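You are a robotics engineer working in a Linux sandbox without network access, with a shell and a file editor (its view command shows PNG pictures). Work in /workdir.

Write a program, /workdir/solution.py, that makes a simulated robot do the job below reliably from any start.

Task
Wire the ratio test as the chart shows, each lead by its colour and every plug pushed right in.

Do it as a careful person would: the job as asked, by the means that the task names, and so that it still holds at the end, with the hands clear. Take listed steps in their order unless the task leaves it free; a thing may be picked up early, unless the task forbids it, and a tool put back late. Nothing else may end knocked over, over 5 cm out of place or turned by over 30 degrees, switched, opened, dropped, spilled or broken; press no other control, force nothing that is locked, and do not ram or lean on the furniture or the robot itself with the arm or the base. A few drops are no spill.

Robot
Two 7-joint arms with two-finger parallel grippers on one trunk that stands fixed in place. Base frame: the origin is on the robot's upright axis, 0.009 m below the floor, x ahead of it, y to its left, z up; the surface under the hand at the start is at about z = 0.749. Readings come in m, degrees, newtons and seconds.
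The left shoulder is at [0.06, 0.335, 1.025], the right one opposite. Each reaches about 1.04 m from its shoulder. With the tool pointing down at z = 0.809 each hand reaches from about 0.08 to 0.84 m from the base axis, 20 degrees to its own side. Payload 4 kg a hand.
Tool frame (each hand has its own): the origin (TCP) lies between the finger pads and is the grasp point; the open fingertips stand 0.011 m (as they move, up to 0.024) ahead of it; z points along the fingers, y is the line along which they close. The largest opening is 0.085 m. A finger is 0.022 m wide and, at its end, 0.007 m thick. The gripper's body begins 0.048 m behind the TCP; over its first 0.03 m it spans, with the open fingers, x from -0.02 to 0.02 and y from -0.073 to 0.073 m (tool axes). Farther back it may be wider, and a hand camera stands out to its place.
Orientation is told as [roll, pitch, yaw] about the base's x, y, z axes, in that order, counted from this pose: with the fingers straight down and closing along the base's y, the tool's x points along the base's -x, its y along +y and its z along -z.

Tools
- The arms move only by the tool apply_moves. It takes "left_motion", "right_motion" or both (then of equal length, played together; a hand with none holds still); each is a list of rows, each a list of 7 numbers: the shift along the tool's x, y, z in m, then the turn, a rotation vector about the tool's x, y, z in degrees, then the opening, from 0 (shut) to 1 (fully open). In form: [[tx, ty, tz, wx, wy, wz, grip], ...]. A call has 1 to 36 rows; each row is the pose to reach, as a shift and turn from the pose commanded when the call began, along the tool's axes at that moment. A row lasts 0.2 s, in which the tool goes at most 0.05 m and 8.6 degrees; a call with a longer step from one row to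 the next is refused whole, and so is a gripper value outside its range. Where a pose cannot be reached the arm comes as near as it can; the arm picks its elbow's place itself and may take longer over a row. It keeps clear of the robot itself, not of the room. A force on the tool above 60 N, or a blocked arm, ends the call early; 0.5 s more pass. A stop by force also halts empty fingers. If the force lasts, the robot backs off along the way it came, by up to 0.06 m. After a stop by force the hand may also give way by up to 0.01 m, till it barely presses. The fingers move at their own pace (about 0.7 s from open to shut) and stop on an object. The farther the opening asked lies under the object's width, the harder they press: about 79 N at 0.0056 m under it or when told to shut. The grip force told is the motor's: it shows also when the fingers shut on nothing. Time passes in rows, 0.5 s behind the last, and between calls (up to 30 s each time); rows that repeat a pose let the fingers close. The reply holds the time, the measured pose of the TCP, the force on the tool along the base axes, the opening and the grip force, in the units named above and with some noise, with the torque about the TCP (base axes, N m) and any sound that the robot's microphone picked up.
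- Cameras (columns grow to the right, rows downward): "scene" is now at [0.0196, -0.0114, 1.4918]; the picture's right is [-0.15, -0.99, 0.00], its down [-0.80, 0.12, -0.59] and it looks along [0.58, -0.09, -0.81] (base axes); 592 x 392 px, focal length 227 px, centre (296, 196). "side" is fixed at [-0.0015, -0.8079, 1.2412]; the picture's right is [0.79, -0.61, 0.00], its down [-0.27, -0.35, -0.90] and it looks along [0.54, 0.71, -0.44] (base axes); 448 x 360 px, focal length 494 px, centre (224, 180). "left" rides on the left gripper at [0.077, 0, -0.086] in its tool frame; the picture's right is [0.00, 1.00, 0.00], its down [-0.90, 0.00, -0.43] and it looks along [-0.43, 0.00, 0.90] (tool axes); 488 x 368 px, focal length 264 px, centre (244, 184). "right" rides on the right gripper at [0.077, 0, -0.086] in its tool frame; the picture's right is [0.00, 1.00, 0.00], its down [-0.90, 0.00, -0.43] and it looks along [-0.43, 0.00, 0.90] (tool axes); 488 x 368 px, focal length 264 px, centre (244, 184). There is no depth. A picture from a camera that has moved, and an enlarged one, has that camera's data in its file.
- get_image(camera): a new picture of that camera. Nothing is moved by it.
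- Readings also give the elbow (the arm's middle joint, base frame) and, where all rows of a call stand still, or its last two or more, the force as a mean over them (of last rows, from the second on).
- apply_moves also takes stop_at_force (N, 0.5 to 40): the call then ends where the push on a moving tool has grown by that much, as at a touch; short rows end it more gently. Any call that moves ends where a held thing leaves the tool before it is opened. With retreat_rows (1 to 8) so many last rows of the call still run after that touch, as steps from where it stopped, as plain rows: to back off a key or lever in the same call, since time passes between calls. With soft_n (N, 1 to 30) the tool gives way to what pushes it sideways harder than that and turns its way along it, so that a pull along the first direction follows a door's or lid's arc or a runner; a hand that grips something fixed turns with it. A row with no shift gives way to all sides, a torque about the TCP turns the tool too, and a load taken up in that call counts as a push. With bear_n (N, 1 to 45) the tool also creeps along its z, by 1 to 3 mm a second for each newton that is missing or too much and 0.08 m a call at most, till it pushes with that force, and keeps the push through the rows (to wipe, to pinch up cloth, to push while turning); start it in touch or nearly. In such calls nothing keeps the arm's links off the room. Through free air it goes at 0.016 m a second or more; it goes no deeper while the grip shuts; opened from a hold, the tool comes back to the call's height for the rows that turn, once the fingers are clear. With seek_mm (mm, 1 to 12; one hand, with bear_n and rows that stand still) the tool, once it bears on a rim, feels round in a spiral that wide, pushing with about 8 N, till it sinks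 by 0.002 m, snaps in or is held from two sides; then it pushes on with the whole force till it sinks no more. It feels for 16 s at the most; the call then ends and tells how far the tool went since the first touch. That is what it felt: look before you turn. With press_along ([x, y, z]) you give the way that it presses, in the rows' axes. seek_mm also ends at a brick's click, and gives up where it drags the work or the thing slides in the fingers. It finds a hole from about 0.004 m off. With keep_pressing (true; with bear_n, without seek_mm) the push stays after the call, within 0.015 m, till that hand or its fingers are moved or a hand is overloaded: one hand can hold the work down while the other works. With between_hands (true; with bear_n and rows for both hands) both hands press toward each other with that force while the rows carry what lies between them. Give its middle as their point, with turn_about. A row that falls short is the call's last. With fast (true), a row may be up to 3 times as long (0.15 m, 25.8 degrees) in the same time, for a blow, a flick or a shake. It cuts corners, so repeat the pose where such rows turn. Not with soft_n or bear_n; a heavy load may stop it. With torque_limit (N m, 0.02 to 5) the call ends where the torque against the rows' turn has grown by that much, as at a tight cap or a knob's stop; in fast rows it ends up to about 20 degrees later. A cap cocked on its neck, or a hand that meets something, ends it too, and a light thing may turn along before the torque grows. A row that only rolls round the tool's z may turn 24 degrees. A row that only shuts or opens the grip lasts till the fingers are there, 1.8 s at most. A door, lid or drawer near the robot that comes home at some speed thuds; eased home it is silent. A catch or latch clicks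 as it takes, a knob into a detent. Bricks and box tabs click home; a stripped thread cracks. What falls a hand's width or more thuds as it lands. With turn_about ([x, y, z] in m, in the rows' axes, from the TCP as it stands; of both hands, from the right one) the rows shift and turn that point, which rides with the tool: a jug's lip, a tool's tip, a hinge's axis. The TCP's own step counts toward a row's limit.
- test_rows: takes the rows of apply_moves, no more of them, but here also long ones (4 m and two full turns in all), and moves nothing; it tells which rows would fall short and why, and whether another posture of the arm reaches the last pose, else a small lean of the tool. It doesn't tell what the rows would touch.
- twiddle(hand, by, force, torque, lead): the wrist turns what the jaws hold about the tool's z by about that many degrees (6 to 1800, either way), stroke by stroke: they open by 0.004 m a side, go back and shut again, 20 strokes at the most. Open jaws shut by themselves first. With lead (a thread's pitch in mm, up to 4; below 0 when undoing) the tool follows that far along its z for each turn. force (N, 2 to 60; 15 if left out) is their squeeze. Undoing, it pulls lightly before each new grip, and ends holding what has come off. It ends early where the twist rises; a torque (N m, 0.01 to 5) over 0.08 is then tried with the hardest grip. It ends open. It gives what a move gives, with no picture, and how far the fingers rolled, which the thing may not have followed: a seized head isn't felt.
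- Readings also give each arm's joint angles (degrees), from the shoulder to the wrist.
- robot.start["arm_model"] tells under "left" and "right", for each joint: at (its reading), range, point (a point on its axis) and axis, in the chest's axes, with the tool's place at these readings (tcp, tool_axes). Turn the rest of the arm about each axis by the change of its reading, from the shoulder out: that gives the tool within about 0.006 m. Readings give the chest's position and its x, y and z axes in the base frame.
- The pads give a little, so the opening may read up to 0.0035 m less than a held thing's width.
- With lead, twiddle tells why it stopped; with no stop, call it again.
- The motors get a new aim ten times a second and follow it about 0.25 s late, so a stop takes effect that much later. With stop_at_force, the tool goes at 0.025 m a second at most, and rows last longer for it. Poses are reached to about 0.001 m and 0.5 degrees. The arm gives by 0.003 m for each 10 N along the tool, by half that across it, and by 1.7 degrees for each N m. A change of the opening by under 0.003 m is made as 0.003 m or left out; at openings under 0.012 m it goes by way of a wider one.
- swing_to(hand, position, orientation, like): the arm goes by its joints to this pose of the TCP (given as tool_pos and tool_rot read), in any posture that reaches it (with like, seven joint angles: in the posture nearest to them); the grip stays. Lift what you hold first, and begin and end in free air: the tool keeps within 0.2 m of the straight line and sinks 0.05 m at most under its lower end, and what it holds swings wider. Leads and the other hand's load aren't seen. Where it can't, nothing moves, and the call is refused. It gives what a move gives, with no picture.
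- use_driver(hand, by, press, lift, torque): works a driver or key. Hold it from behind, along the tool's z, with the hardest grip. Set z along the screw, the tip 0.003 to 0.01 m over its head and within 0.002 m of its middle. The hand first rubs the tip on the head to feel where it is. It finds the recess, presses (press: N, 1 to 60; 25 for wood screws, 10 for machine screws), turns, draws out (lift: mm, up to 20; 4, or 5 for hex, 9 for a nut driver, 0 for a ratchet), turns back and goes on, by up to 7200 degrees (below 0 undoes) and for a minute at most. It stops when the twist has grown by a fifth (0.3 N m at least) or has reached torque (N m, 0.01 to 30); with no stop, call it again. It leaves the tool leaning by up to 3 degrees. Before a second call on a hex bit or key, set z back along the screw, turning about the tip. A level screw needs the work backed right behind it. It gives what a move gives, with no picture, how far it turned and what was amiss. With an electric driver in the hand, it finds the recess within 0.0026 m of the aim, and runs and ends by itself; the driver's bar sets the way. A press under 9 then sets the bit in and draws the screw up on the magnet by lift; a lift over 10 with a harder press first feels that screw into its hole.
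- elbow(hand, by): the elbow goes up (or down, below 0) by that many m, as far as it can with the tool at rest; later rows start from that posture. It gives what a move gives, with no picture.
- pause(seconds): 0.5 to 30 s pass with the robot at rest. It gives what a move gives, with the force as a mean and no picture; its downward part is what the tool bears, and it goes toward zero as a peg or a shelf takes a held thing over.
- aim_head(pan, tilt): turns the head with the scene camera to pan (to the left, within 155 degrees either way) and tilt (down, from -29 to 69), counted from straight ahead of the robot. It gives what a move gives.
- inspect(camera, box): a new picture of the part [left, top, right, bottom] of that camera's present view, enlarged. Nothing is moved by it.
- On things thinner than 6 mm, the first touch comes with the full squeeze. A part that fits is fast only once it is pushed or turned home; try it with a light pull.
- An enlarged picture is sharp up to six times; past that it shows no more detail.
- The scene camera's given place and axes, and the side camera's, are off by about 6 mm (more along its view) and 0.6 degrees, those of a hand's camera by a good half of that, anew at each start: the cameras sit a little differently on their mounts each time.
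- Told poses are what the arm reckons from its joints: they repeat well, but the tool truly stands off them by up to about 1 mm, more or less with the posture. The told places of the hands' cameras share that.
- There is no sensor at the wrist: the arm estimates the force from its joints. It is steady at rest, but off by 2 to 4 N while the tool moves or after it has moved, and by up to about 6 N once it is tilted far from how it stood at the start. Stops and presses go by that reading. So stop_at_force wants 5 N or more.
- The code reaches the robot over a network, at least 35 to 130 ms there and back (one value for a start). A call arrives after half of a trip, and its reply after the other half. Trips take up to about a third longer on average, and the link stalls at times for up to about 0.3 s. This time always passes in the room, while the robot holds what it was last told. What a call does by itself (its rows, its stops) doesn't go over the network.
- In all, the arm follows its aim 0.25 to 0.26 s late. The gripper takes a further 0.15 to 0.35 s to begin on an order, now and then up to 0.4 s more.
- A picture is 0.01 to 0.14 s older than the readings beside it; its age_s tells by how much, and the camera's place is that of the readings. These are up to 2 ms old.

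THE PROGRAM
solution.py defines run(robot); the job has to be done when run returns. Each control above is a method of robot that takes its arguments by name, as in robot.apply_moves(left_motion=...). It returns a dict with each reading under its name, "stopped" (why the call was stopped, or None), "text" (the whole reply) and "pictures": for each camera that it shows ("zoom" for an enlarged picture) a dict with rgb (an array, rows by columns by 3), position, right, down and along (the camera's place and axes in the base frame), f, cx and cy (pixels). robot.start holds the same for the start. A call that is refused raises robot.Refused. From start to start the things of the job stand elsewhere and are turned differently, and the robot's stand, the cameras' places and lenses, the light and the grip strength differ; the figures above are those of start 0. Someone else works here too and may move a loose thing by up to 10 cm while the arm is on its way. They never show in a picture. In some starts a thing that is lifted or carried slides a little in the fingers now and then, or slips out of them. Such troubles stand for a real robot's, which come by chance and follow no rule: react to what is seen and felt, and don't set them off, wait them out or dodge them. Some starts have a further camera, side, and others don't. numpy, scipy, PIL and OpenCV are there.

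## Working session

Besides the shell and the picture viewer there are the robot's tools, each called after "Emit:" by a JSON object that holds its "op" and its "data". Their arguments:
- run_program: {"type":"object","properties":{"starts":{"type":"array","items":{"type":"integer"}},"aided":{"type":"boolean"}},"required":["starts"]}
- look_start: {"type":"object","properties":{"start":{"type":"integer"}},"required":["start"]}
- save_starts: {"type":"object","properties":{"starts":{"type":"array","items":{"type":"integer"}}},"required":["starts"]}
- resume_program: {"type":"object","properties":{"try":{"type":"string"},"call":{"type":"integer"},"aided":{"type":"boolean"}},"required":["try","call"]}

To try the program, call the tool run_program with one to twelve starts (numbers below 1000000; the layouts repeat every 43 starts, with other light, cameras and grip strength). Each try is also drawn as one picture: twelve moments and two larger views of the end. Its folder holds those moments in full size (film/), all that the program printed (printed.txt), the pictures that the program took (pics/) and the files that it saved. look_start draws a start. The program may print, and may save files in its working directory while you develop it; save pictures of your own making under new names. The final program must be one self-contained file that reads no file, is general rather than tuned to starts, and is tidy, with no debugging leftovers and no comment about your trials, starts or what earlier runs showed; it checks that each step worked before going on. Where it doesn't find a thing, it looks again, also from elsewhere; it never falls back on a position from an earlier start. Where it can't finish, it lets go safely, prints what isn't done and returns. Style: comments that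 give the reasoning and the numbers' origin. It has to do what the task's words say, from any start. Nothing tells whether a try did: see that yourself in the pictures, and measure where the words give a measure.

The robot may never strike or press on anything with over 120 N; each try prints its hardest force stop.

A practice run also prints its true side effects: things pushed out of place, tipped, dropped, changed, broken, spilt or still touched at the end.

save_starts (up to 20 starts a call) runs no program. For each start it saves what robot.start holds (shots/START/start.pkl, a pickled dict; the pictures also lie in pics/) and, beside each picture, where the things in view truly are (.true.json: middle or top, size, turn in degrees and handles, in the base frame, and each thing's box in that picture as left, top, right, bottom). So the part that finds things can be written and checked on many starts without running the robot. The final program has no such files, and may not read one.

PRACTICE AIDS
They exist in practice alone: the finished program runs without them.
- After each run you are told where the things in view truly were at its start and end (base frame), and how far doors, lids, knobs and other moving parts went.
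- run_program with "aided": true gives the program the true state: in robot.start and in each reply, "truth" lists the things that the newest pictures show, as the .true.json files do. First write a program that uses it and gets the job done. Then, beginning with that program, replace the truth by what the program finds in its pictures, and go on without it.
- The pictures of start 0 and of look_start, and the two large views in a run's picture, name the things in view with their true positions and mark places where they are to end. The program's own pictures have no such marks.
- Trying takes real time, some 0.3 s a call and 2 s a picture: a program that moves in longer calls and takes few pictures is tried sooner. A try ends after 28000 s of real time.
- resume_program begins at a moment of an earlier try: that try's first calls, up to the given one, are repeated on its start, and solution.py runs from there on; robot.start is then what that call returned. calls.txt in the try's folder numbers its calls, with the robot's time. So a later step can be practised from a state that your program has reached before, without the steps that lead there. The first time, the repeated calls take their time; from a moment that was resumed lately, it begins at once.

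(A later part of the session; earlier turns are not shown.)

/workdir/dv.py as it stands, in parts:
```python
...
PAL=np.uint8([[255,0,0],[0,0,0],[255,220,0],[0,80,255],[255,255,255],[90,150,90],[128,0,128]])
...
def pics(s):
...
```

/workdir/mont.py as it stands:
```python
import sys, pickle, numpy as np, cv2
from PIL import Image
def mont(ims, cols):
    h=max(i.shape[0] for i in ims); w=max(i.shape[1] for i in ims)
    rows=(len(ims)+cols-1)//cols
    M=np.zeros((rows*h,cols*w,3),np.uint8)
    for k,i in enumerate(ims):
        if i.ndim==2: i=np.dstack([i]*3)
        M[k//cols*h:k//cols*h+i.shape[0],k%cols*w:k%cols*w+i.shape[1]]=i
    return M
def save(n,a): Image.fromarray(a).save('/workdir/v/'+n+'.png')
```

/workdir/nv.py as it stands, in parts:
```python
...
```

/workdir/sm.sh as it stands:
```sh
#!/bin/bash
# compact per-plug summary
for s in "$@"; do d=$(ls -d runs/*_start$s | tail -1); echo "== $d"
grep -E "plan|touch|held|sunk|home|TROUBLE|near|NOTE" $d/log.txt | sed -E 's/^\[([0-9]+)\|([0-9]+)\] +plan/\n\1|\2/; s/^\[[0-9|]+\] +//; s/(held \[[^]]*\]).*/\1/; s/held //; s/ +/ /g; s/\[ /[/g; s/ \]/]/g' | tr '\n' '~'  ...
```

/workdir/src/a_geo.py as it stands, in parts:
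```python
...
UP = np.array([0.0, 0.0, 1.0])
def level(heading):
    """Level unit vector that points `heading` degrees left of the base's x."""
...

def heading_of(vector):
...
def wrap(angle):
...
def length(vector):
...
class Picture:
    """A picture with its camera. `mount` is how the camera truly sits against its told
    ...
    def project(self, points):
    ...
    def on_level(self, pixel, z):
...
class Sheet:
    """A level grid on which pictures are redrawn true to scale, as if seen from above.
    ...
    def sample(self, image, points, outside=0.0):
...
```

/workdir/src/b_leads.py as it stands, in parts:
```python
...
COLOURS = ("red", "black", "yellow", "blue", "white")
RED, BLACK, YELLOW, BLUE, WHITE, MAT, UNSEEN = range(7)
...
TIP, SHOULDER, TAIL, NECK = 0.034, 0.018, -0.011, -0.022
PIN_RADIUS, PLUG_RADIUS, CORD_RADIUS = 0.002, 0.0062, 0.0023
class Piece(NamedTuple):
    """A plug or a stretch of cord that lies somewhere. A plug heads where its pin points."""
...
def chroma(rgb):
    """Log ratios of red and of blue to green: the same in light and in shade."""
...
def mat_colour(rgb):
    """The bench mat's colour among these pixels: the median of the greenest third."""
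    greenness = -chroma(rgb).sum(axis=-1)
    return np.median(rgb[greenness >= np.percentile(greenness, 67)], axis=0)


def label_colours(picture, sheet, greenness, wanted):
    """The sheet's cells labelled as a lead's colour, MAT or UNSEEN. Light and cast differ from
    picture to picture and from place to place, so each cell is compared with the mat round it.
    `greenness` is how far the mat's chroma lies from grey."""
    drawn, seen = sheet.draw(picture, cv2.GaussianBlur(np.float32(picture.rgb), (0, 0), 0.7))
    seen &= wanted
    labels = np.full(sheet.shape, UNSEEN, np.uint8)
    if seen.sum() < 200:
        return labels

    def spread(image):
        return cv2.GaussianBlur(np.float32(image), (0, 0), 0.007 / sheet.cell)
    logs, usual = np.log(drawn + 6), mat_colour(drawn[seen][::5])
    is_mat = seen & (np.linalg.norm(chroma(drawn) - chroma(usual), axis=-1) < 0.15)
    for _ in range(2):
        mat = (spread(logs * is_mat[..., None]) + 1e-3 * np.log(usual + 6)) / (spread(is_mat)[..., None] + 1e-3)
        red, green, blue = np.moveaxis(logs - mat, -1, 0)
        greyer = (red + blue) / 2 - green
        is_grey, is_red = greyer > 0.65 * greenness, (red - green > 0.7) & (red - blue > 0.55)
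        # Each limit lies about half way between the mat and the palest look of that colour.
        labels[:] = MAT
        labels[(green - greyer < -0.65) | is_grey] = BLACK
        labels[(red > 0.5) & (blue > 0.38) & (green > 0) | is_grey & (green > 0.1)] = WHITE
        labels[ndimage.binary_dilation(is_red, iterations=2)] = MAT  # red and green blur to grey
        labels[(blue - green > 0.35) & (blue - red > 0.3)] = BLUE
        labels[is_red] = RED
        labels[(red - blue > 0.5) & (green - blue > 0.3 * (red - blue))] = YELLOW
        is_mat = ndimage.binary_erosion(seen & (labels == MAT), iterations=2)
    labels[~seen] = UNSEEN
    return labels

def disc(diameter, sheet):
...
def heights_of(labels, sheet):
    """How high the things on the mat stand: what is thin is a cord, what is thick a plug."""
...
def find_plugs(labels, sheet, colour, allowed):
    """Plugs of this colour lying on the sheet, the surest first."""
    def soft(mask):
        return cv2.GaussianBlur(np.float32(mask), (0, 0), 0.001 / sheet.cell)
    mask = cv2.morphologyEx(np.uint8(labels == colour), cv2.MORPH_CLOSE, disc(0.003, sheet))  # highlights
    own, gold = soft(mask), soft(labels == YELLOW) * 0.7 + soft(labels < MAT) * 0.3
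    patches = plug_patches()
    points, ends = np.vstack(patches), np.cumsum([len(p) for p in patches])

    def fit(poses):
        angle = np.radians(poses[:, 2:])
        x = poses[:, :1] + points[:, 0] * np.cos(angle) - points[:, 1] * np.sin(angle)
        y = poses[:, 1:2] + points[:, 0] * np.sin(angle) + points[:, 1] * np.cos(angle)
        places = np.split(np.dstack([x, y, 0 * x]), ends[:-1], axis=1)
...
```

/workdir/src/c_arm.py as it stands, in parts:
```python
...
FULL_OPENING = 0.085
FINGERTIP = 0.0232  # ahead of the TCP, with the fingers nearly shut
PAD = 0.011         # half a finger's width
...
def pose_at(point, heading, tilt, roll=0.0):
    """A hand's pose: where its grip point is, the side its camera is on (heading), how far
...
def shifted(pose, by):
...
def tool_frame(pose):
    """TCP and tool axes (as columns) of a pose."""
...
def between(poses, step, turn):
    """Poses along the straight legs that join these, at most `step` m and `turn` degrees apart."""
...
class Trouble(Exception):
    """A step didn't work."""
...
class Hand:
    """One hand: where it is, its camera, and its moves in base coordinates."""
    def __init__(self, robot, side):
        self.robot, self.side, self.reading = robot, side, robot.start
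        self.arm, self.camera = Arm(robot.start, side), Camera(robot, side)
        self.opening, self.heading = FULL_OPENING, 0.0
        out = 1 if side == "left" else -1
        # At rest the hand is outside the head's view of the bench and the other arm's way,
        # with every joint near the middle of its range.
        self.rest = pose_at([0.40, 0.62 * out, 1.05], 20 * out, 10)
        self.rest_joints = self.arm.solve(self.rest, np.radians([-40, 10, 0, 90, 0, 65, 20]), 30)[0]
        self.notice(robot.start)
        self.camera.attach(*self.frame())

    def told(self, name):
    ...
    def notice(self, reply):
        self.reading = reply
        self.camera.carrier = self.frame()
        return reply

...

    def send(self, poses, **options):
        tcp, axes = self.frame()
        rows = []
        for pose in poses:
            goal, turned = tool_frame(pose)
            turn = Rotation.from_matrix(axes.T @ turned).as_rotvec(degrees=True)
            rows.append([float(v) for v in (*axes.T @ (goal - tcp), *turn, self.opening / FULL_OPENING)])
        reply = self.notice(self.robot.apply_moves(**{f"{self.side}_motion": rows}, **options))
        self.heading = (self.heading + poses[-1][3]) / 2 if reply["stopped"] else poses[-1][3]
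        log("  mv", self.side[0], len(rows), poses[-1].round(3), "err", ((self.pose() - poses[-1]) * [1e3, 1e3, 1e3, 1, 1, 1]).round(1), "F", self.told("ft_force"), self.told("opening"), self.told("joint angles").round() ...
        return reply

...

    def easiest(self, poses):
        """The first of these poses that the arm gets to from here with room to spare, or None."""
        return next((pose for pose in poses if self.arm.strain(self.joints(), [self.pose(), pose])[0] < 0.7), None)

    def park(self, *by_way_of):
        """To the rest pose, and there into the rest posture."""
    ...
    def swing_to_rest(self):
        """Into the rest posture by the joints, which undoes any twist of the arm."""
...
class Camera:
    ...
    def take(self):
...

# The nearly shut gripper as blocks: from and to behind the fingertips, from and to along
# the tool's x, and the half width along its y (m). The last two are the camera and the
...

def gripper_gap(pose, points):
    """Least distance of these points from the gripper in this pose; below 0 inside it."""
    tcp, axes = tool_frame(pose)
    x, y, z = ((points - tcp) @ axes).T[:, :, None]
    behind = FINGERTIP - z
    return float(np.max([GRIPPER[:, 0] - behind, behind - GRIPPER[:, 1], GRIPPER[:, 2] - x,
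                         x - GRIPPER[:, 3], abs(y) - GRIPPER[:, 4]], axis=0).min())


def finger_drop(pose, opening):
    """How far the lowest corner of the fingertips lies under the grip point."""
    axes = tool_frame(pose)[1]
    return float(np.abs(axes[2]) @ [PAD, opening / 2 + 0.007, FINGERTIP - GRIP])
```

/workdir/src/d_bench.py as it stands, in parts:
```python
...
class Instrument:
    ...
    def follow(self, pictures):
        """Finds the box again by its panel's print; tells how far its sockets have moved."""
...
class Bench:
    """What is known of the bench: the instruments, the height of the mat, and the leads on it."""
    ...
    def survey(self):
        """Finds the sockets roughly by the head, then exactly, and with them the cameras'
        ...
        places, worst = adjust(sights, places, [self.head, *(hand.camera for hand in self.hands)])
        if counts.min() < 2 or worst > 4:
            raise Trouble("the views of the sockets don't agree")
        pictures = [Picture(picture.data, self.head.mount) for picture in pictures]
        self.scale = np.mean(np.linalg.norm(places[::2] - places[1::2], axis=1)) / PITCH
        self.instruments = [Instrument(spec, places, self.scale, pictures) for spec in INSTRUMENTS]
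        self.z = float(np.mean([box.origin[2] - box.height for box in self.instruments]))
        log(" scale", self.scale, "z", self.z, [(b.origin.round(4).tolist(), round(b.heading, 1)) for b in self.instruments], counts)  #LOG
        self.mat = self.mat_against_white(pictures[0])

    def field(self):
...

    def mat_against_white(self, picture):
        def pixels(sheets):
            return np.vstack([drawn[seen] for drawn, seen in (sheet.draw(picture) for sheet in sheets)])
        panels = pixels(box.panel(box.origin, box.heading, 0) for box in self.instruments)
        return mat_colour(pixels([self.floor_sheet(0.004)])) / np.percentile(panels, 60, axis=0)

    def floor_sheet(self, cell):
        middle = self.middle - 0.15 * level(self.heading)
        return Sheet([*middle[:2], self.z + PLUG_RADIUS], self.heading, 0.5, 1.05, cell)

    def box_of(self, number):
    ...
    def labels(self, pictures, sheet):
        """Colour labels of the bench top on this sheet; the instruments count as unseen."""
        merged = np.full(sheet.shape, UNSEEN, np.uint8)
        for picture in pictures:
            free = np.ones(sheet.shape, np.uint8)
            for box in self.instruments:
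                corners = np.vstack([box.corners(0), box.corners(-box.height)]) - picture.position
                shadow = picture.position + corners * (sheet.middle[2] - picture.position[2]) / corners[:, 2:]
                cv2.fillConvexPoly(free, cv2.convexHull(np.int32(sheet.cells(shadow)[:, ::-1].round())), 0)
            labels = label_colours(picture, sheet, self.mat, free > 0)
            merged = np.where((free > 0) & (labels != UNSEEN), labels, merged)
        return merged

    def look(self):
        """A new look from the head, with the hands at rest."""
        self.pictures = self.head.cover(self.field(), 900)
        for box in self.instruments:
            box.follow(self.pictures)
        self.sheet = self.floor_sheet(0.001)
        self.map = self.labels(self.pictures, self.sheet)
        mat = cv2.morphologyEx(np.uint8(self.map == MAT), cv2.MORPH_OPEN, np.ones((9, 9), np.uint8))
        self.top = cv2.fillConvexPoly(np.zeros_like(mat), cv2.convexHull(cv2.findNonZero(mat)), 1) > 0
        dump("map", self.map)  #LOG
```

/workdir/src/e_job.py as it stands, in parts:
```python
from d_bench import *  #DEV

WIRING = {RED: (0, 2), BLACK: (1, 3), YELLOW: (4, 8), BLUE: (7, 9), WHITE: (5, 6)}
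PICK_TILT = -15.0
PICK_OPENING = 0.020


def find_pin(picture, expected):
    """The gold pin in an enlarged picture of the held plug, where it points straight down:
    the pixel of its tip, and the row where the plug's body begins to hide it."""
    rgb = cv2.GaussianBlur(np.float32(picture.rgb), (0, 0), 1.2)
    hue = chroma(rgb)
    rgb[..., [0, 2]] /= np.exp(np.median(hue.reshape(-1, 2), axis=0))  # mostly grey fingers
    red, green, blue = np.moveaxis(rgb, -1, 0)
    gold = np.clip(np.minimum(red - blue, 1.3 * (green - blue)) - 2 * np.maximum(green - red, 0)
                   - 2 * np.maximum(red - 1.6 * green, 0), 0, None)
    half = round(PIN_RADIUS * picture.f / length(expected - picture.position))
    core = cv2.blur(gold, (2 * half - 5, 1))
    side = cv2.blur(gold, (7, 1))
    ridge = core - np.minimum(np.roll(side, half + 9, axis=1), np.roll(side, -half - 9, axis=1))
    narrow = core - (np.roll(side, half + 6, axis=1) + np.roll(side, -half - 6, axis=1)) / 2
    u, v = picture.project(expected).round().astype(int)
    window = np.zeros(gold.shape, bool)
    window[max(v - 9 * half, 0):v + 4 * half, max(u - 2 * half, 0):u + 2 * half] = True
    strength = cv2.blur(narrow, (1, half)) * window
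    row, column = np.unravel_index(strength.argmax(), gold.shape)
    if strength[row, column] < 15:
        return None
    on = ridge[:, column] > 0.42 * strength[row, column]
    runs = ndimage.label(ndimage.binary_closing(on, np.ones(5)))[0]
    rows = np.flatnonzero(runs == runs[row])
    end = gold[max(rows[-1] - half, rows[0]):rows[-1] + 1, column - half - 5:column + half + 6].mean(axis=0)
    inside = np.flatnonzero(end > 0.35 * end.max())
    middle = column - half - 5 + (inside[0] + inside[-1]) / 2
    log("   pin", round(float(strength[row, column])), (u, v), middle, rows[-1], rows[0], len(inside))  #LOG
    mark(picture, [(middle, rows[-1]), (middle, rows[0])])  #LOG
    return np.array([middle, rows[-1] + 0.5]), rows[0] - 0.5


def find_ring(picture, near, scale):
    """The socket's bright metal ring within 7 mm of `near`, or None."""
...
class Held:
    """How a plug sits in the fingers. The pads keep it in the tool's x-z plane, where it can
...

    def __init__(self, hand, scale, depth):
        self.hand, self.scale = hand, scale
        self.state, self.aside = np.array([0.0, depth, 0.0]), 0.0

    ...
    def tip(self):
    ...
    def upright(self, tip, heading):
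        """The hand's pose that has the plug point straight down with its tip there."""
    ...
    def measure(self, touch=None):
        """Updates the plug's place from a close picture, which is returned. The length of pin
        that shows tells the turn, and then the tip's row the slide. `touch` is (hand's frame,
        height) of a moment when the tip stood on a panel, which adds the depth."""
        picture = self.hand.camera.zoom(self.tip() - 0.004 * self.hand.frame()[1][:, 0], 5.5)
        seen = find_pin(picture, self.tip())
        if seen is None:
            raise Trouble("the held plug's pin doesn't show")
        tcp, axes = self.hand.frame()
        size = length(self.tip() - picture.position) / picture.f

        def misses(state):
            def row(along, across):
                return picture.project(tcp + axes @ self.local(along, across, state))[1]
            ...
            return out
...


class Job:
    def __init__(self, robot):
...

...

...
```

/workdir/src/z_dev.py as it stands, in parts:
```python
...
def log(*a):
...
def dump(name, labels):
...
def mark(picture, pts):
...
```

View /workdir/v/a.png

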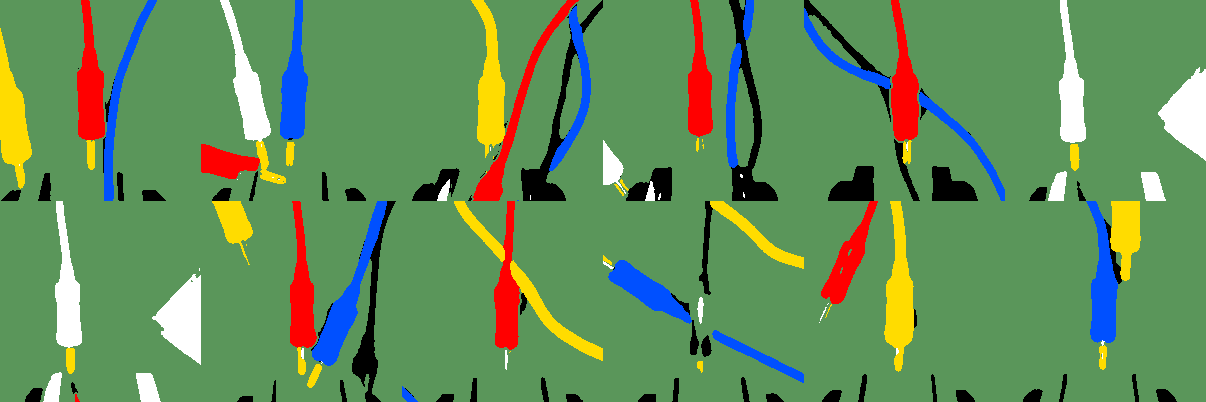

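```bash
cd /workdir && python3 - <<'E'
p='src/b_leads.py'; t=open(p).read()
t=t.replace("""    is_mat = seen & (np.linalg.norm(chroma(drawn) - chroma(usual), axis=-1) < 0.15)
""","""    greenness = np.clip(-chroma(usual).mean(), 0.22, 0.45)
    is_mat = seen & (np.linalg.norm(chroma(drawn) - chroma(usual), axis=-1) < 0.4 * greenness)
""").replace("(picture, sheet, greenness, wanted)","(picture, sheet, wanted)").replace('''
    `greenness` is how far the mat's chroma lies from grey."""''','"""')
t=t.replace("(green > 0) | is_grey & (green > 0.1)] = WHITE","(green > 0.2)] = WHITE")
open(p,'w').write(t)
E
cat > t4.py <<'E'
from dv import *
from d_bench import *
ims=[]
for a in sys.argv[2:]:
    s,sel=a.split(':'); P=pics(s)
    for i in eval('['+sel+']'):
        pic=Picture(P[i],np.zeros(6)); sh=Sheet(pic.on_level([244,165],0.748),heading_of(-pic.axes[:,1]),0.1,0.1,0.0005)
        ims.append(PAL[label_colours(pic,sh,True)][:200,:200])
top=np.hstack(ims); ims=[]
for s in (4,7,14,17,22,24,25,28):
    sh=Sheet([0.45,0,0.748],0,0.32,0.9,0.001); m=np.full(sh.shape,UNSEEN,np.uint8)
    for f in sorted(glob.glob(f'runs/008_start{s}/p*.pkl')):
        d=pickle.load(open(f,'rb'))
        d=d if 'rgb' in d else d[0] if isinstance(d,(list,tuple)) else list(d['pictures'].values())[0]
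        if d['f']<600: continue
        l=label_colours(Picture(d,np.zeros(6)),sh,True); m=np.where(l!=UNSEEN,l,m)
    ims.append(cv2.resize(PAL[m],(600,214),interpolation=cv2.INTER_AREA))
save('a',np.vstack([top,mont(ims,2)]))
E
python3 t4.py 6 012_start5:64 1:61 2:35,58,30,48
```

```text
(no output)
```

View /workdir/v/a.png

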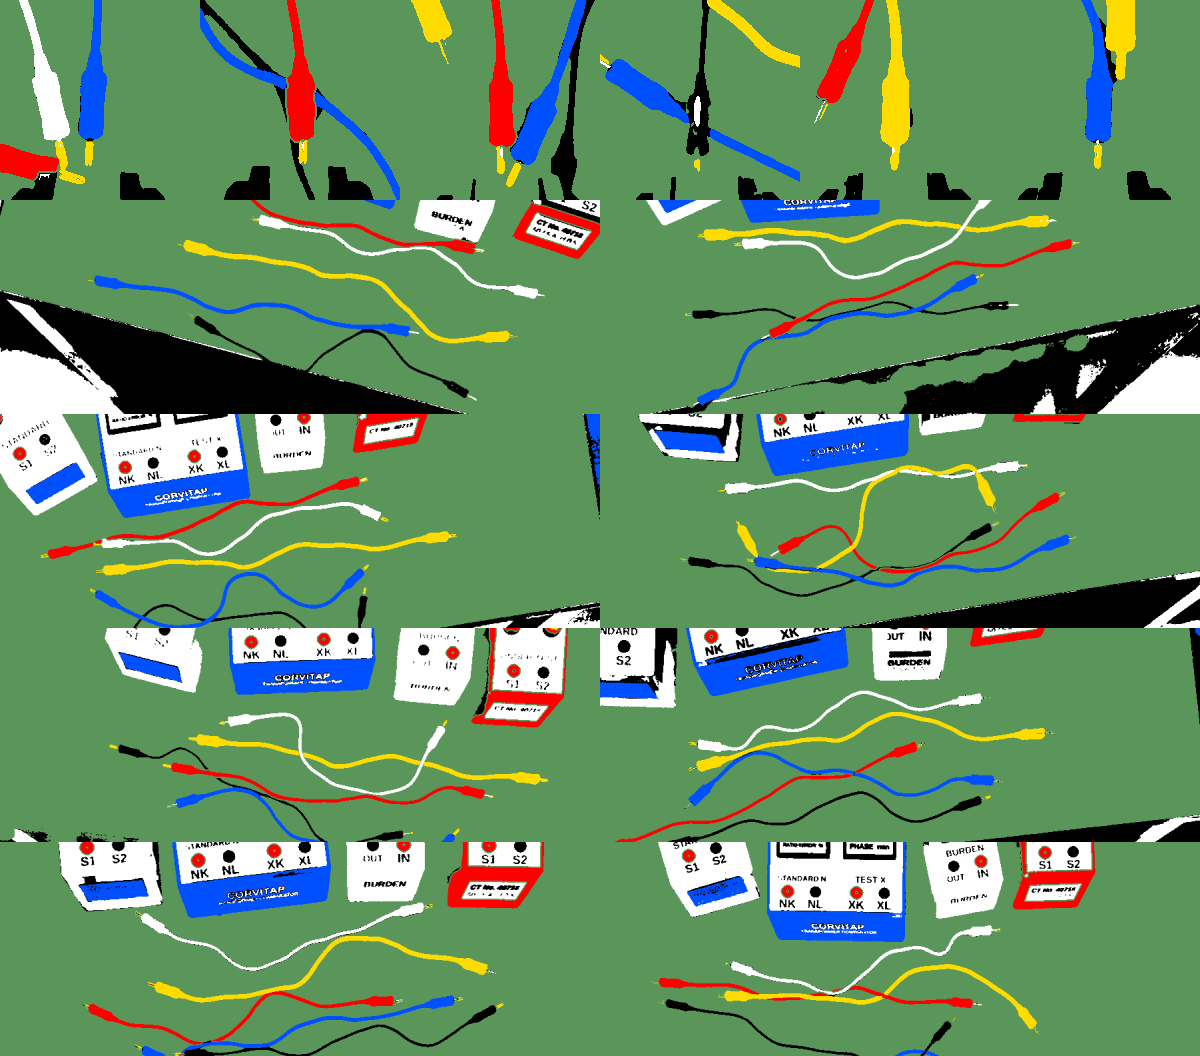

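```bash
cd /workdir && python3 - <<'E'
def sub(p,a,b,new):
    t=open(p).read(); i=t.index(a); j=t.index(b,i) if b else len(t); open(p,'w').write(t[:i]+new+t[j:])
def rep(p,a,b):
    t=open(p).read(); assert a in t,a; open(p,'w').write(t.replace(a,b))
open('ed.py','w').write('''def sub(p,a,b,new):
    p='/workdir/src/'+p; t=open(p).read(); i=t.index(a); j=t.index(b,i) if b else len(t); open(p,'w').write(t[:i]+new+t[j:])
def rep(p,a,b):
    p='/workdir/src/'+p; t=open(p).read(); assert t.count(a)==1,(t.count(a),a); open(p,'w').write(t.replace(a,b))
def app(p,b): open('/workdir/src/'+p,'a').write(b)
''')
from ed import *
B='b_leads.py'
sub(B,'''    """The bench mat's colour''','def label_colours','''    """The bench mat's colour among these pixels: that of those near the greenest in hue."""
    hues = chroma(rgb)
    greenest = np.median(hues[hues.sum(axis=1) <= np.percentile(hues.sum(axis=1), 20)], axis=0)
    away = np.linalg.norm(hues - greenest, axis=1)
    return np.median(rgb[away < 0.2 + away.min()], axis=0)


''')
rep(B,'''    mask = cv2.morphologyEx(np.uint8(labels == colour), cv2.MORPH_CLOSE, disc(0.003, sheet))  # highlights
''','''    highlight = disc(0.007 if colour == BLACK else 0.003, sheet)
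    mask = cv2.morphologyEx(np.uint8(labels == colour), cv2.MORPH_CLOSE, highlight)
''')
app(B,'''

def find_cords(labels, sheet, colour, allowed):
    """Straight stretches of this colour's cord on the sheet, about a centimetre apart."""
    cells = np.argwhere((labels == colour) & allowed)
    points, cords = sheet.point(cells), []
    for point in points[np.unique(cells // round(0.012 / sheet.cell), axis=0, return_index=True)[1]]:
        near = points[np.linalg.norm(points - point, axis=1) < 0.014]
        if len(near) * sheet.cell ** 2 > 60e-6:  # half of what 28 mm of cord cover
            spreads, axes = np.linalg.eigh(np.cov(near[:, :2].T))
            if spreads[0] < 0.0022 ** 2 and spreads[1] > 0.007 ** 2:
                cords.append(Piece(colour, near.mean(axis=0), heading_of(axes[:, 1]), 1.0, False))
    return cords
''')
C='c_arm.py'
sub(C,'    def send(','    def easiest','''    def send(self, poses, aim=None, **options):
        """One call through these poses. Rows count from the pose that was last commanded:
        `aim` while the arm is loaded, else the one it has."""
        start = self.pose()
        tcp, axes = tool_frame(start if aim is None else aim)
        rows = []
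        for pose in poses:
            goal, turned = tool_frame(pose)
            turn = Rotation.from_matrix(axes.T @ turned).as_rotvec(degrees=True)
            rows.append([float(v) for v in (*axes.T @ (goal - tcp), *turn, self.opening / FULL_OPENING)])
        reply = self.notice(self.robot.apply_moves(**{f"{self.side}_motion": rows}, **options))
        # Headings count whole turns, so that of the row where the hand ended is kept.
        now = self.pose()
        self.heading = min([start, *poses], key=lambda p: length((p - now)[:3]) + abs(wrap(p[3] - now[3])) / 300)[3]
        log("  mv", self.side[0], len(rows), poses[-1].round(3), "err", ((self.pose() - poses[-1]) * [1e3, 1e3, 1e3, 1, 1, 1]).round(1), "F", self.told("ft_force"), self.told("opening"), self.told("joint angles").round().astype(int), (reply["stopped"] or "")[:90], reply.get("heard", ""), reply["time_s"])  #LOG
        return reply["stopped"]

    def go(self, *poses, step=0.04, **options):
        """Through free air, by way of these poses."""
        way = list(between([self.pose(), *poses], step, 8.0))
        for first in range(0, len(way), 36):
            part = way[first:first + 36]
            stopped = self.send(part, **options)
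            if stopped or length((self.pose() - part[-1])[:3]) > 0.009:
                raise Trouble(stopped or f"the {self.side} hand didn't get where it should")

    def creep(self, pose):
        """Slowly to a pose near things; anything in the way is a Trouble."""
        self.go(pose, step=0.005, stop_at_force=8)

    def feel(self, depth, force, step=0.002):
        """Slowly down till the push has grown by `force`; whether it has within that depth."""
        start = self.pose()
        rows = np.linspace(start, shifted(start, -depth * UP), min(36, int(np.ceil(depth / step))) + 1)
        return bool(self.send(rows[1:], stop_at_force=force))

    def press(self, calm, floor, limit):
        """Pushes down, 4 to 10 N harder with each step, till a snap is heard and the push has
        built up again, or up to `limit`, or down to the height `floor`; then takes the load off.
        The arm gives way aslant, which would cock the plug, so each step also takes back the
        sideways force (against the reading `calm`, at the arm's 0.2 mm a newton) and the lean."""
        start = aim = self.pose()
        for _ in range(18):
            push, pose = self.told("ft_force") - calm, self.pose()
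            if push[2] > (10 if self.snapped else limit) or pose[2] < floor:
                break
            goal = aim + [*0.0002 * push[:2], -0.006, *(start - pose)[3:]]
            if self.send([(aim + goal) / 2, goal], aim):
                return
            aim = goal
        self.send(np.linspace(aim, self.pose(), 6)[1:], aim)

    def fingers(self, opening, sink=0.0):
        self.opening = opening
        self.send([shifted(self.pose(), -sink * UP)] * 4)
        return self.width()

    def width(self):
        return float(self.told("opening"))

''')
rep(C,'''        self.reading = reply
''','''        self.reading = reply
        self.snapped |= "snap" in reply.get("text", "")
''')
rep(C,"self.opening, self.heading = FULL_OPENING, 0.0","self.opening, self.heading, self.snapped = FULL_OPENING, 0.0, False")
sub(C,'# The nearly shut gripper as blocks',None,'''def gripper_gap(pose, points):
    """Least distance of these points from the nearly shut gripper; below 0 inside it."""
    tcp, axes = tool_frame(pose)
    x, y, z = ((points - tcp) @ axes).T
    behind = FINGERTIP - z

    def block(first, last, low, high, half):
        return np.max([first - behind, behind - last, low - x, x - high, abs(y) - half], axis=0).min()
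    # The fingers' linkage spreads from the pads toward the knuckles.
    thick = np.interp(behind, [0.035, 0.047, 0.08, 0.09], [PAD, 0.02, 0.02, 0.032])
    wide = np.interp(behind, [0, 0.035, 0.047, 0.091], [0.016, 0.023, 0.039, 0.064])
    return float(min(block(0, 0.125, -thick, thick, wide),
                     block(0.110, 0.33, -0.045, 0.045, 0.045),   # wrist
                     block(0.095, 0.14, 0.030, 0.105, 0.018),    # camera
                     block(0.130, 0.18, -0.070, 0.0, 0.025)))    # connector


def fingertips(pose, opening):
    """Points on the ends of both fingers, with half a millimetre to spare."""
    tcp, axes = tool_frame(pose)
    across = opening / 2 + np.linspace(-0.0005, 0.0075, 5)
    points = itertools.product(np.linspace(-PAD, PAD, 9), [*across, *-across], [FINGERTIP])
    return tcp + np.array(list(points)) @ axes.T
''')
D='d_bench.py'
rep(D,"        self.mat = self.mat_against_white(pictures[0])\n","")
sub(D,"    def mat_against_white","    def floor_sheet","")
sub(D,"            labels = label_colours(picture","    def look(self)",'''            labels = label_colours(picture, sheet, cv2.erode(free, disc(0.005, sheet)) > 0)
            merged = np.where(labels != UNSEEN, labels, merged)
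        return merged

''')
sub(D,"        mat = cv2.morphologyEx(np.uint8(self.map",'        dump("map"','''        mat = cv2.morphologyEx(np.uint8(self.map == MAT), cv2.MORPH_OPEN, disc(0.015, self.sheet))
        patches = ndimage.label(mat)[0]
        mat = np.uint8(patches == 1 + np.bincount(patches.ravel())[1:].argmax())
        self.top = cv2.fillConvexPoly(np.zeros_like(mat), cv2.convexHull(cv2.findNonZero(mat)), 1) > 0
''')
t=open('src/e_job.py').read()
held=t[t.index("def find_pin"):t.index("class Job")]
held=held.replace("def __init__(self, hand, scale, depth):","def __init__(self, hand, scale, slide, depth):").replace("np.array([0.0, depth, 0.0])","np.array([slide, depth, 0.0])")
held=held.replace('''`touch` is (hand's frame,
        height) of a moment when the tip stood on a panel, which adds the depth."""''','''`touch` is the height
        of a panel that the tip stands on, which adds the depth."""''')
open('src/e_grip.py','w').write('''from d_bench import *  #DEV

# A plug is picked with the camera on its cord's side and the fingers leaning 15 degrees toward
# the pin. Turned upright, it is then held from the front, with the wrist clear above the
# panels and the camera looking down past the plug at the pin and the socket.
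PICK_TILT = -15.0
FIRM = 0.0035  # least bite with which a plug keeps its place under a hard push


class Grip(NamedTuple):
    """A way to take a piece: the hand's pose when its fingers touch down, how far toward the
    pin from the usual place it holds, and what speaks against it."""
    pose: np.ndarray
    slide: float
    cost: float


def opening_for(piece):
    """2 mm of room on each side of a plug; for a cord, the least that is taken up directly."""
    return 0.0165 if piece.is_plug else 0.0125


def bite(pose, piece, mat_z):
    """How far the fingertips reach past the axis of a piece that lies on the mat."""
    tcp, axes = tool_frame(pose)
    axis = piece.place + np.linspace(TAIL, SHOULDER, 30)[:, None] * level(piece.heading)
    axis[:, 2] = mat_z + (PLUG_RADIUS if piece.is_plug else CORD_RADIUS)
    x, _, z = ((axis - tcp) @ axes).T
    return float((FINGERTIP - z)[abs(x) <= PAD].max(initial=-1))


def best_grip(piece, labels, sheet, bench, like=None):
    """The grip with which the fingers get deepest beside this piece, past whatever else lies
    there and clear of the boxes, or None. `like` is a pose whose side and tilt it has to keep."""
    local = Sheet(piece.place, piece.heading, 0.1, 0.08, 0.001)
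    around = ndimage.map_coordinates(labels, np.moveaxis(sheet.cells(local.points()), -1, 0), order=0, cval=MAT)
    on_axis = abs(np.arange(local.shape[1]) - local.half[1]) * local.cell < opening_for(piece) / 2 + 0.001
    around[(around == piece.colour) & on_axis] = MAT
    heights, obstacles = bench.z + heights_of(around, local), bench.obstacles()
    obstacles = obstacles[np.argsort(np.linalg.norm(obstacles - piece.place, axis=1))[:400]]
    # (turn from the piece's heading, tilt, slide); the upright ones only serve to lay it elsewhere.
    ways = [(turn, 0.0, slide) for turn in (180, 0) for slide in ((0.003, 0.015, -0.009) if piece.is_plug else (0,))]
    ways += [(180, PICK_TILT, slide) for slide in (0.0, 0.003, -0.003) if piece.is_plug]
    rolls = [roll for roll in sorted(range(-24, 25, 4), key=abs) if piece.is_plug or abs(roll) <= 8]
    grips = []
    for turn, tilt, slide in ways:
        heading = piece.heading + turn
        if like is not None:
            heading = like[3] + wrap(heading - like[3])
            if abs(heading - like[3]) > 25 or tilt < like[4]:
                continue
        for roll in rolls:
            pose = pose_at(piece.place + slide * level(piece.heading), heading, tilt, roll)
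            tips = fingertips(pose, opening_for(piece))
            pose[2] += bench.z - tips[:, 2].min()
            if gripper_gap(pose, obstacles) > 0.003:
                tips = fingertips(pose, opening_for(piece))
                lift = (local.sample(heights, tips) - tips[:, 2]).max()
                pose[2] += lift
                depth = bite(pose, piece, bench.z)
                cost = 1000 * lift + abs(roll) / 5 + 60 * abs(slide) + 4 * (tilt != PICK_TILT or depth < FIRM)
                if depth > -0.0005:
                    grips.append(Grip(pose, slide, cost + 2 * (tilt == PICK_TILT and depth < FIRM)))
                break
    return min(grips, key=lambda grip: grip.cost, default=None)


'''+held.rstrip()+'\n')
import os; os.remove('src/e_job.py')
open('src/f_job.py','w').write('''from e_grip import *  #DEV

WIRING = {RED: (0, 2), BLACK: (1, 3), YELLOW: (4, 8), BLUE: (7, 9), WHITE: (5, 6)}
TETHER = 0.25  # how far from a seated plug the shortest lead's other plug can lie, with slack


class Step(NamedTuple):
    """Something that could be done next: take `piece` and put it into socket `number`, or,
    with no number, pull its lead away from the place `stuck`."""
    cost: float
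    piece: Piece
    grip: Grip
    number: int = None
    stuck: np.ndarray = None


class Job:
    def __init__(self, robot):
        self.robot = robot
        self.hands = [Hand(robot, "left"), Hand(robot, "right")]
        self.bench = Bench(robot, self.hands)
        self.tried = []  # pieces that were gone for without a plug going home

    def free_sockets(self, colour):
        return [number for number in WIRING[colour] if number not in self.bench.seated]

    def anchors(self, colour):
        return [self.bench.socket(number) for number in WIRING[colour] if number in self.bench.seated]

    # ---- what to do next

    def steps_for(self, colour):
        bench, free = self.bench, self.free_sockets(colour)
        left = level(bench.heading + 90)
        plugs = find_plugs(bench.map, bench.sheet, colour, bench.top)
        log(COLOURS[colour], [(p.place[:2].round(3).tolist(), round(p.heading), round(p.score, 2)) for p in plugs[:3]])  #LOG

        def doubt(piece):
            again = sum(t.colour == colour and length(t.place - piece.place) < 0.015 for t in self.tried)
            return 30 * max(0.0, 0.6 - piece.score) + 5 * again
        plugs = sorted(sorted(plugs, key=doubt)[:len(free)], key=lambda plug: -plug.place @ left)
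        steps, stuck = [], None
        for k, plug in enumerate(plugs):
            grip = best_grip(plug, bench.map, bench.sheet, bench)
            if grip is None or doubt(plug) > 9:
                stuck = plug.place
            if grip is not None:
                number = free[k] if len(plugs) == len(free) else min(free, key=lambda n: length(bench.socket(n) - plug.place))
                # The end that drags the other one least goes first: dragged plugs land on other leads.
                drag = sum(max(0.0, length(bench.socket(number) - p.place) - TETHER) for p in plugs if p is not plug)
                steps.append(Step(grip.cost + doubt(plug) + 10 * drag, plug, grip, number))
        if stuck is not None or len(plugs) < len(free):
            # A plug can't be reached or seen: it is pulled out by its lead before that is tied down.
            steps = [step._replace(cost=step.cost + 9) for step in steps]
            cords = find_cords(bench.map, bench.sheet, colour, bench.top)
            ends = self.anchors(colour) + [plug.place for plug in plugs]
            if stuck is None and cords:
                stuck = max(cords, key=lambda cord: sum(length(cord.place - end) for end in ends)).place
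            for piece in cords + plugs if stuck is not None else []:
                grip = best_grip(piece, bench.map, bench.sheet, bench)
                if grip is not None and all(length(piece.place - end) > 0.13 for end in self.anchors(colour)):
                    cost = 2 + grip.cost + doubt(piece) + 12 * abs(length(piece.place - stuck) - 0.06)
                    steps.append(Step(cost, piece, grip, stuck=stuck))
        # A cord that shows in several parts lies under others, which it would lift.
        parts = np.bincount(ndimage.label(bench.top & (bench.map == colour), np.ones((3, 3)))[0].ravel())[1:]
        extra = 0.5 * (parts > 100).sum() if len(free) == 2 else -3
        extra += 0.5 * sum(piece.colour == colour for piece in self.tried)
        return [step._replace(cost=step.cost + extra) for step in steps]

    # ---- ways of the hand

    def raised(self, pose, height):
        return np.r_[pose[:2], self.bench.z + height, pose[3:]]

    def way_to_look(self, pose):
        """High over a grip pose, then down to where the hand's camera looks straight down on it."""
        look = self.raised(pose_at(pose[:3] - 0.025 * level(pose[3]), pose[3], 10), 0.09)
        obstacles = self.bench.obstacles()
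        while gripper_gap(look, obstacles) < 0.008:
            look = shifted(look, 0.01 * UP)
        return [self.raised(look, 0.22), look]

    def way_to_socket(self, number, heading, back, tilt):
        """From the front, so as not to sweep through the arches of the leads that are in."""
        over = pose_at(self.bench.socket(number) + (TIP + 0.05) * UP, heading, 90 + PICK_TILT)
        return [pose_at(over[:3] - back * level(self.bench.heading), heading, tilt), over]

    def plan(self, step):
        """The hand, the grip pose (its heading wound either way) and the way to the socket
        that strain an arm least."""
        plans, obstacles = [], self.bench.obstacles()

        def price(strain):
            return strain ** 2 + 10 * (strain > 0.9)
        for hand, winding in itertools.product(self.hands, (-360, 0, 360)):
            pose = np.r_[step.grip.pose[:3], wrap(step.grip.pose[3]) + winding, step.grip.pose[4:]]
            if abs(pose[3]) > 240:
                continue
            strain, joints = hand.arm.strain(hand.joints(), [hand.pose(), *self.way_to_look(pose), pose])
            cost = 2 * price(strain) + 0.3 * length((pose - hand.rest)[:3]) + abs(pose[3]) / 300
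            if step.number is None:
                plans.append((cost, hand, pose, None))
                continue
            for turn, via in itertools.product(sorted(range(-60, 61, 12), key=abs), ((0.12, 50), (0.07, 20))):
                way = self.way_to_socket(step.number, self.bench.box_of(step.number).heading + turn, *via)
                home = shifted(way[-1], -0.066 * UP)
                if gripper_gap(home, obstacles) > 0.002 or turn == 0:
                    strain = hand.arm.strain(joints, [pose, self.raised(pose, 0.09), *way, home])[0]
                    plans.append((cost + price(strain) + abs(turn) / 50, hand, pose, way))
                    if strain < 0.3:
                        break
        cost, hand, pose, way = min(plans, key=lambda plan: plan[0])
        log("  plan", COLOURS[step.piece.colour], step.number, round(step.cost, 1), hand.side[0], pose.round(2), way and way[0][3:5].round(), round(cost, 1))  #LOG
        return hand, pose, way if cost < 10 else None

    # ---- taking and laying down

    def pick(self, hand, piece, pose):
        """Looks at the piece from close by, feels down beside it and shuts the fingers on it.
        Returns it as found and the grip."""
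        bench = self.bench
        hand.opening = opening_for(piece)
        hand.go(*self.way_to_look(pose))
        sheet = Sheet(piece.place, pose[3], 0.14, 0.14, 0.0005)
        labels = bench.labels([hand.camera.take()], sheet)
        dump("near", labels)  #LOG
        found = (find_plugs if piece.is_plug else find_cords)(labels, sheet, piece.colour, True)
        seen = min(found, key=lambda other: length(other.place - piece.place), default=None)
        # What hangs in the air shows in another place from here than from the head.
        if seen is None or length(seen.place - piece.place) > (0.02 if piece.is_plug else 0.009):
            raise Trouble("it isn't where it seemed to lie")
        grip = best_grip(seen, labels, sheet, bench, like=pose)
        log("   near", ((seen.place - piece.place)[:2] * 1e3).round(), round(wrap(seen.heading - piece.heading)), round(seen.score, 2), grip and (grip.pose[4:], grip.slide, round(float(grip.cost), 1)))  #LOG
        if grip is None:
            raise Trouble("there is no room for the fingers")
        down = shifted(grip.pose, (bench.z - fingertips(grip.pose, hand.opening)[:, 2].min()) * UP)
        back = -tool_frame(down)[1][:, 2] * [1, 1, 0] * (down[5] != 0)
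        hand.go(shifted(down, 0.06 * UP + 0.02 * back), shifted(down, 0.035 * UP), step=0.015)
        hand.creep(shifted(down, 0.018 * UP))
        hand.go(shifted(down, 0.017 * UP))
        if not hand.feel(0.033, 8, step=0.003):
            raise Trouble("the fingers didn't find the mat")
        log("   touch", round((hand.pose()[2] - down[2]) * 1e3, 1))  #LOG
        # Bearing down a little, the fingers follow the mat, or slip off a cord, as they shut.
        width = hand.fingers(0.0, sink=0.002)
        log("   touch", round((hand.pose()[2] - down[2]) * 1e3, 1), width)  #LOG
        if width < (0.008 if piece.is_plug else 0.001):
            raise Trouble("the fingers shut on nothing")
        return seen, grip._replace(pose=hand.pose())

    def clear_place(self, piece, pose, stuck):
        """A pose in which to let go of the piece: for a plug with bare mat round it and room for
        the gripper; if the lead is `stuck` somewhere, about 8 cm farther from there."""
        bench, sheet = self.bench, self.bench.sheet
        own = (bench.map == piece.colour) & (np.linalg.norm(sheet.points() - piece.place, axis=-1) < 0.1)
        room, inside = (cv2.distanceTransform(np.uint8(mask), cv2.DIST_L2, 5) * sheet.cell for mask in
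                        (heights_of(np.where(own, MAT, bench.map), sheet) == 0, bench.top))
        places = Sheet(piece.place, 0, 0.3, 0.3, 0.01).points().reshape(-1, 3)
        shifts, obstacles = places - piece.place, bench.obstacles()
        boxes = np.linalg.norm((places[:, None] - obstacles)[..., :2], axis=-1).min(axis=1)

        def short(of, value):
            return np.maximum(0.0, of - value)
        base = (np.linalg.norm(shifts, axis=1) + 30 * short(0.04, sheet.sample(inside, places))
                + 4 * short(0.08, boxes) + 30 * short(0.06, boxes)
                + 30 * short(0.05, (bench.middle - places) @ level(bench.heading)))
        for anchor in self.anchors(piece.colour):
            reach = max(length((piece.place - anchor)[:2]), TETHER if piece.is_plug else 0.17)
            base += 30 * short(0, reach - np.linalg.norm((places - anchor)[:, :2], axis=1))
        if stuck is not None:
            base += 3 * short(0.08, np.linalg.norm(places - stuck, axis=1) - length(piece.place - stuck))
            base += 3 * short(0.05, -shifts @ level(bench.heading))
            return shifted(pose, shifts[base.argmin()])
        options = []
        for turn in (0, -30, 30, -60, 60):
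            pin = level(piece.heading + turn)
            costs = (base + 12 * short(0.026, sheet.sample(room, places)) + abs(turn) / 800
                     + 6 * short(0.012, sheet.sample(room, places + TIP * pin))
                     + 2 * short(0.02, np.linalg.norm(shifts, axis=1))
                     + short(0, shifts @ level(piece.heading)))  # a cord that is pushed springs back
            for k in np.argsort(costs)[:15]:
                blocked = gripper_gap(pose_at(places[k], piece.heading + turn + 180, PICK_TILT), obstacles) < 0.008
                options.append((costs[k] + 0.3 * blocked, pose + [*shifts[k], turn, 0, 0]))
        return min(options, key=lambda option: option[0])[1]

    def lay_down(self, hand, piece, pose, stuck=None):
        place = self.clear_place(piece, pose, stuck)
        log("   NOTE lay", (place - pose)[:4].round(2))  #LOG
        height = max(0.04, hand.pose()[2] - self.bench.z)
        hand.go(self.raised(hand.pose(), height), self.raised(place, height), self.raised(place, 0.03), step=0.015)
        hand.feel(0.03, 5, step=0.004)
        hand.fingers(0.024)

    # ---- plugging in

    def sight_socket(self, held, near, touch=None):
        picture = held.measure(touch)
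        ring = find_ring(picture, near, self.bench.scale)
        if ring is None:
            raise Trouble("the socket doesn't show")
        mark(picture, [picture.project(ring)])  #LOG
        log("   ring off", ((ring - near) * 1e3).round(1))  #LOG
        return ring

    def start_pin(self, held, number, heading):
        """Brings the pin into the socket's mouth; returns the socket's place and the force
        reading in free air. The camera tells the tip's line of sight but hardly how far along
        it the tip is, so the tip first touches the panel just behind the socket's disc. There,
        one picture gives the step from tip to socket, whatever the camera's errors."""
        hand = held.hand
        for _ in range(3):
            socket = self.bench.socket(number)
            hand.creep(held.upright(socket + 0.016 * UP + 0.003 * level(heading), heading))
            ring = self.sight_socket(held, socket)
            hand.creep(held.upright(ring + 0.009 * UP + 0.012 * level(heading), heading))
            if not hand.feel(0.03, 5):
                raise Trouble("the pin didn't find the panel")
            ring = self.sight_socket(held, ring, touch=ring[2])
            hand.go(shifted(hand.pose(), 0.004 * UP), held.upright(ring + 0.003 * UP, heading), step=0.004)
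            for _ in range(3):
                if length((held.tip() - ring)[:2]) > 0.0004:
                    hand.go(held.upright(ring + 0.003 * UP, heading))
            calm = hand.told("ft_force")
            hand.feel(0.016, 7, step=0.0015)
            log("   sunk", round((ring[2] - held.tip()[2]) * 1e3, 1))  #LOG
            if ring[2] - held.tip()[2] > 0.0025:
                return ring, calm
            hand.go(shifted(hand.pose(), 0.008 * UP))
        raise Trouble("the pin doesn't find the socket")

    def plug_in(self, held, number, way):
        hand, heading = held.hand, way[-1][3]
        hand.go(self.raised(hand.pose(), 0.09), *way, step=0.025)
        if hand.width() < 0.008:
            raise Trouble("the plug slipped out")
        self.bench.box_of(number).follow([hand.camera.take()])
        hand.snapped = False
        ring, calm = self.start_pin(held, number, heading)
        for _ in range(3):
            # Under this height the fingers would be on the panel; 45 N is over the stiffest fit's 36.
            hand.press(calm, ring[2] + 0.013, 45)
            log("   home", round((ring[2] - held.tip()[2]) * 1e3, 1), hand.snapped)  #LOG
            if hand.snapped:
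                return
            # The plug stands in the socket by itself: take it anew, deeper between the pads.
            hand.fingers(0.02)
            hand.creep(pose_at(ring + 0.005 * level(heading) + 0.024 * UP, heading, 90 + PICK_TILT))
            if hand.fingers(0.0) < 0.008:
                break
        raise Trouble("the plug doesn't go home")

    def withdraw(self, hand, way):
        pose = hand.pose()
        if pose[4] > 45:
            way = [shifted(pose, -0.03 * tool_frame(pose)[1][:, 2]), way[0], self.raised(way[0], 0.22)]
        else:
            way = [self.raised(pose, 0.22)]
        try:
            hand.park(*way)
        except Trouble:
            hand.swing_to_rest()

    def carry_out(self, step):
        bench = self.bench
        hand, pose, way = self.plan(step)
        self.tried.append(step.piece)
        try:
            piece, grip = self.pick(hand, step.piece, pose)
            depth = bite(grip.pose, piece, bench.z)
            # A wider grip than the plug's has caught something else as well.
            if way is None or depth < FIRM or abs(grip.pose[4] - PICK_TILT) > 5 or hand.width() > 0.0138:
                self.lay_down(hand, piece, grip.pose, step.stuck)
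            else:
                try:
                    self.plug_in(Held(hand, bench.scale, -grip.slide, 0.0085 - depth), step.number, way)
                    bench.seated[step.number] = piece.colour
                    self.tried.pop()
                except Trouble as trouble:
                    log("TROUBLE", trouble)  #LOG
                    print(f"{COLOURS[piece.colour]} plug: {trouble}")
                    if hand.width() > 0.008:
                        hand.go(shifted(hand.pose(), 0.04 * UP), way[0], step=0.015)
                        self.lay_down(hand, piece, grip.pose)
        except (Trouble, self.robot.Refused) as trouble:
            log("TROUBLE", trouble)  #LOG
            print(f"{COLOURS[step.piece.colour]} lead: {trouble}")
        if hand.opening == 0:
            hand.fingers(0.02)
        self.withdraw(hand, way)

    def work(self):
        bench = self.bench
        for hand in self.hands:
            hand.swing_to_rest()
        bench.survey()
        bench.look()
        for _ in range(STEPS):
            steps = [step for colour in WIRING if self.free_sockets(colour) for step in self.steps_for(colour)]
            if not steps:
                break
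            self.carry_out(min(steps, key=lambda step: step.cost))
            bench.look()
        print(len(bench.seated), "seated;", len(self.tried), "extra")


STEPS = 24


def run(robot):
    Job(robot).work()
''')
E
python3 build.py
```

```text
1289 lines
```

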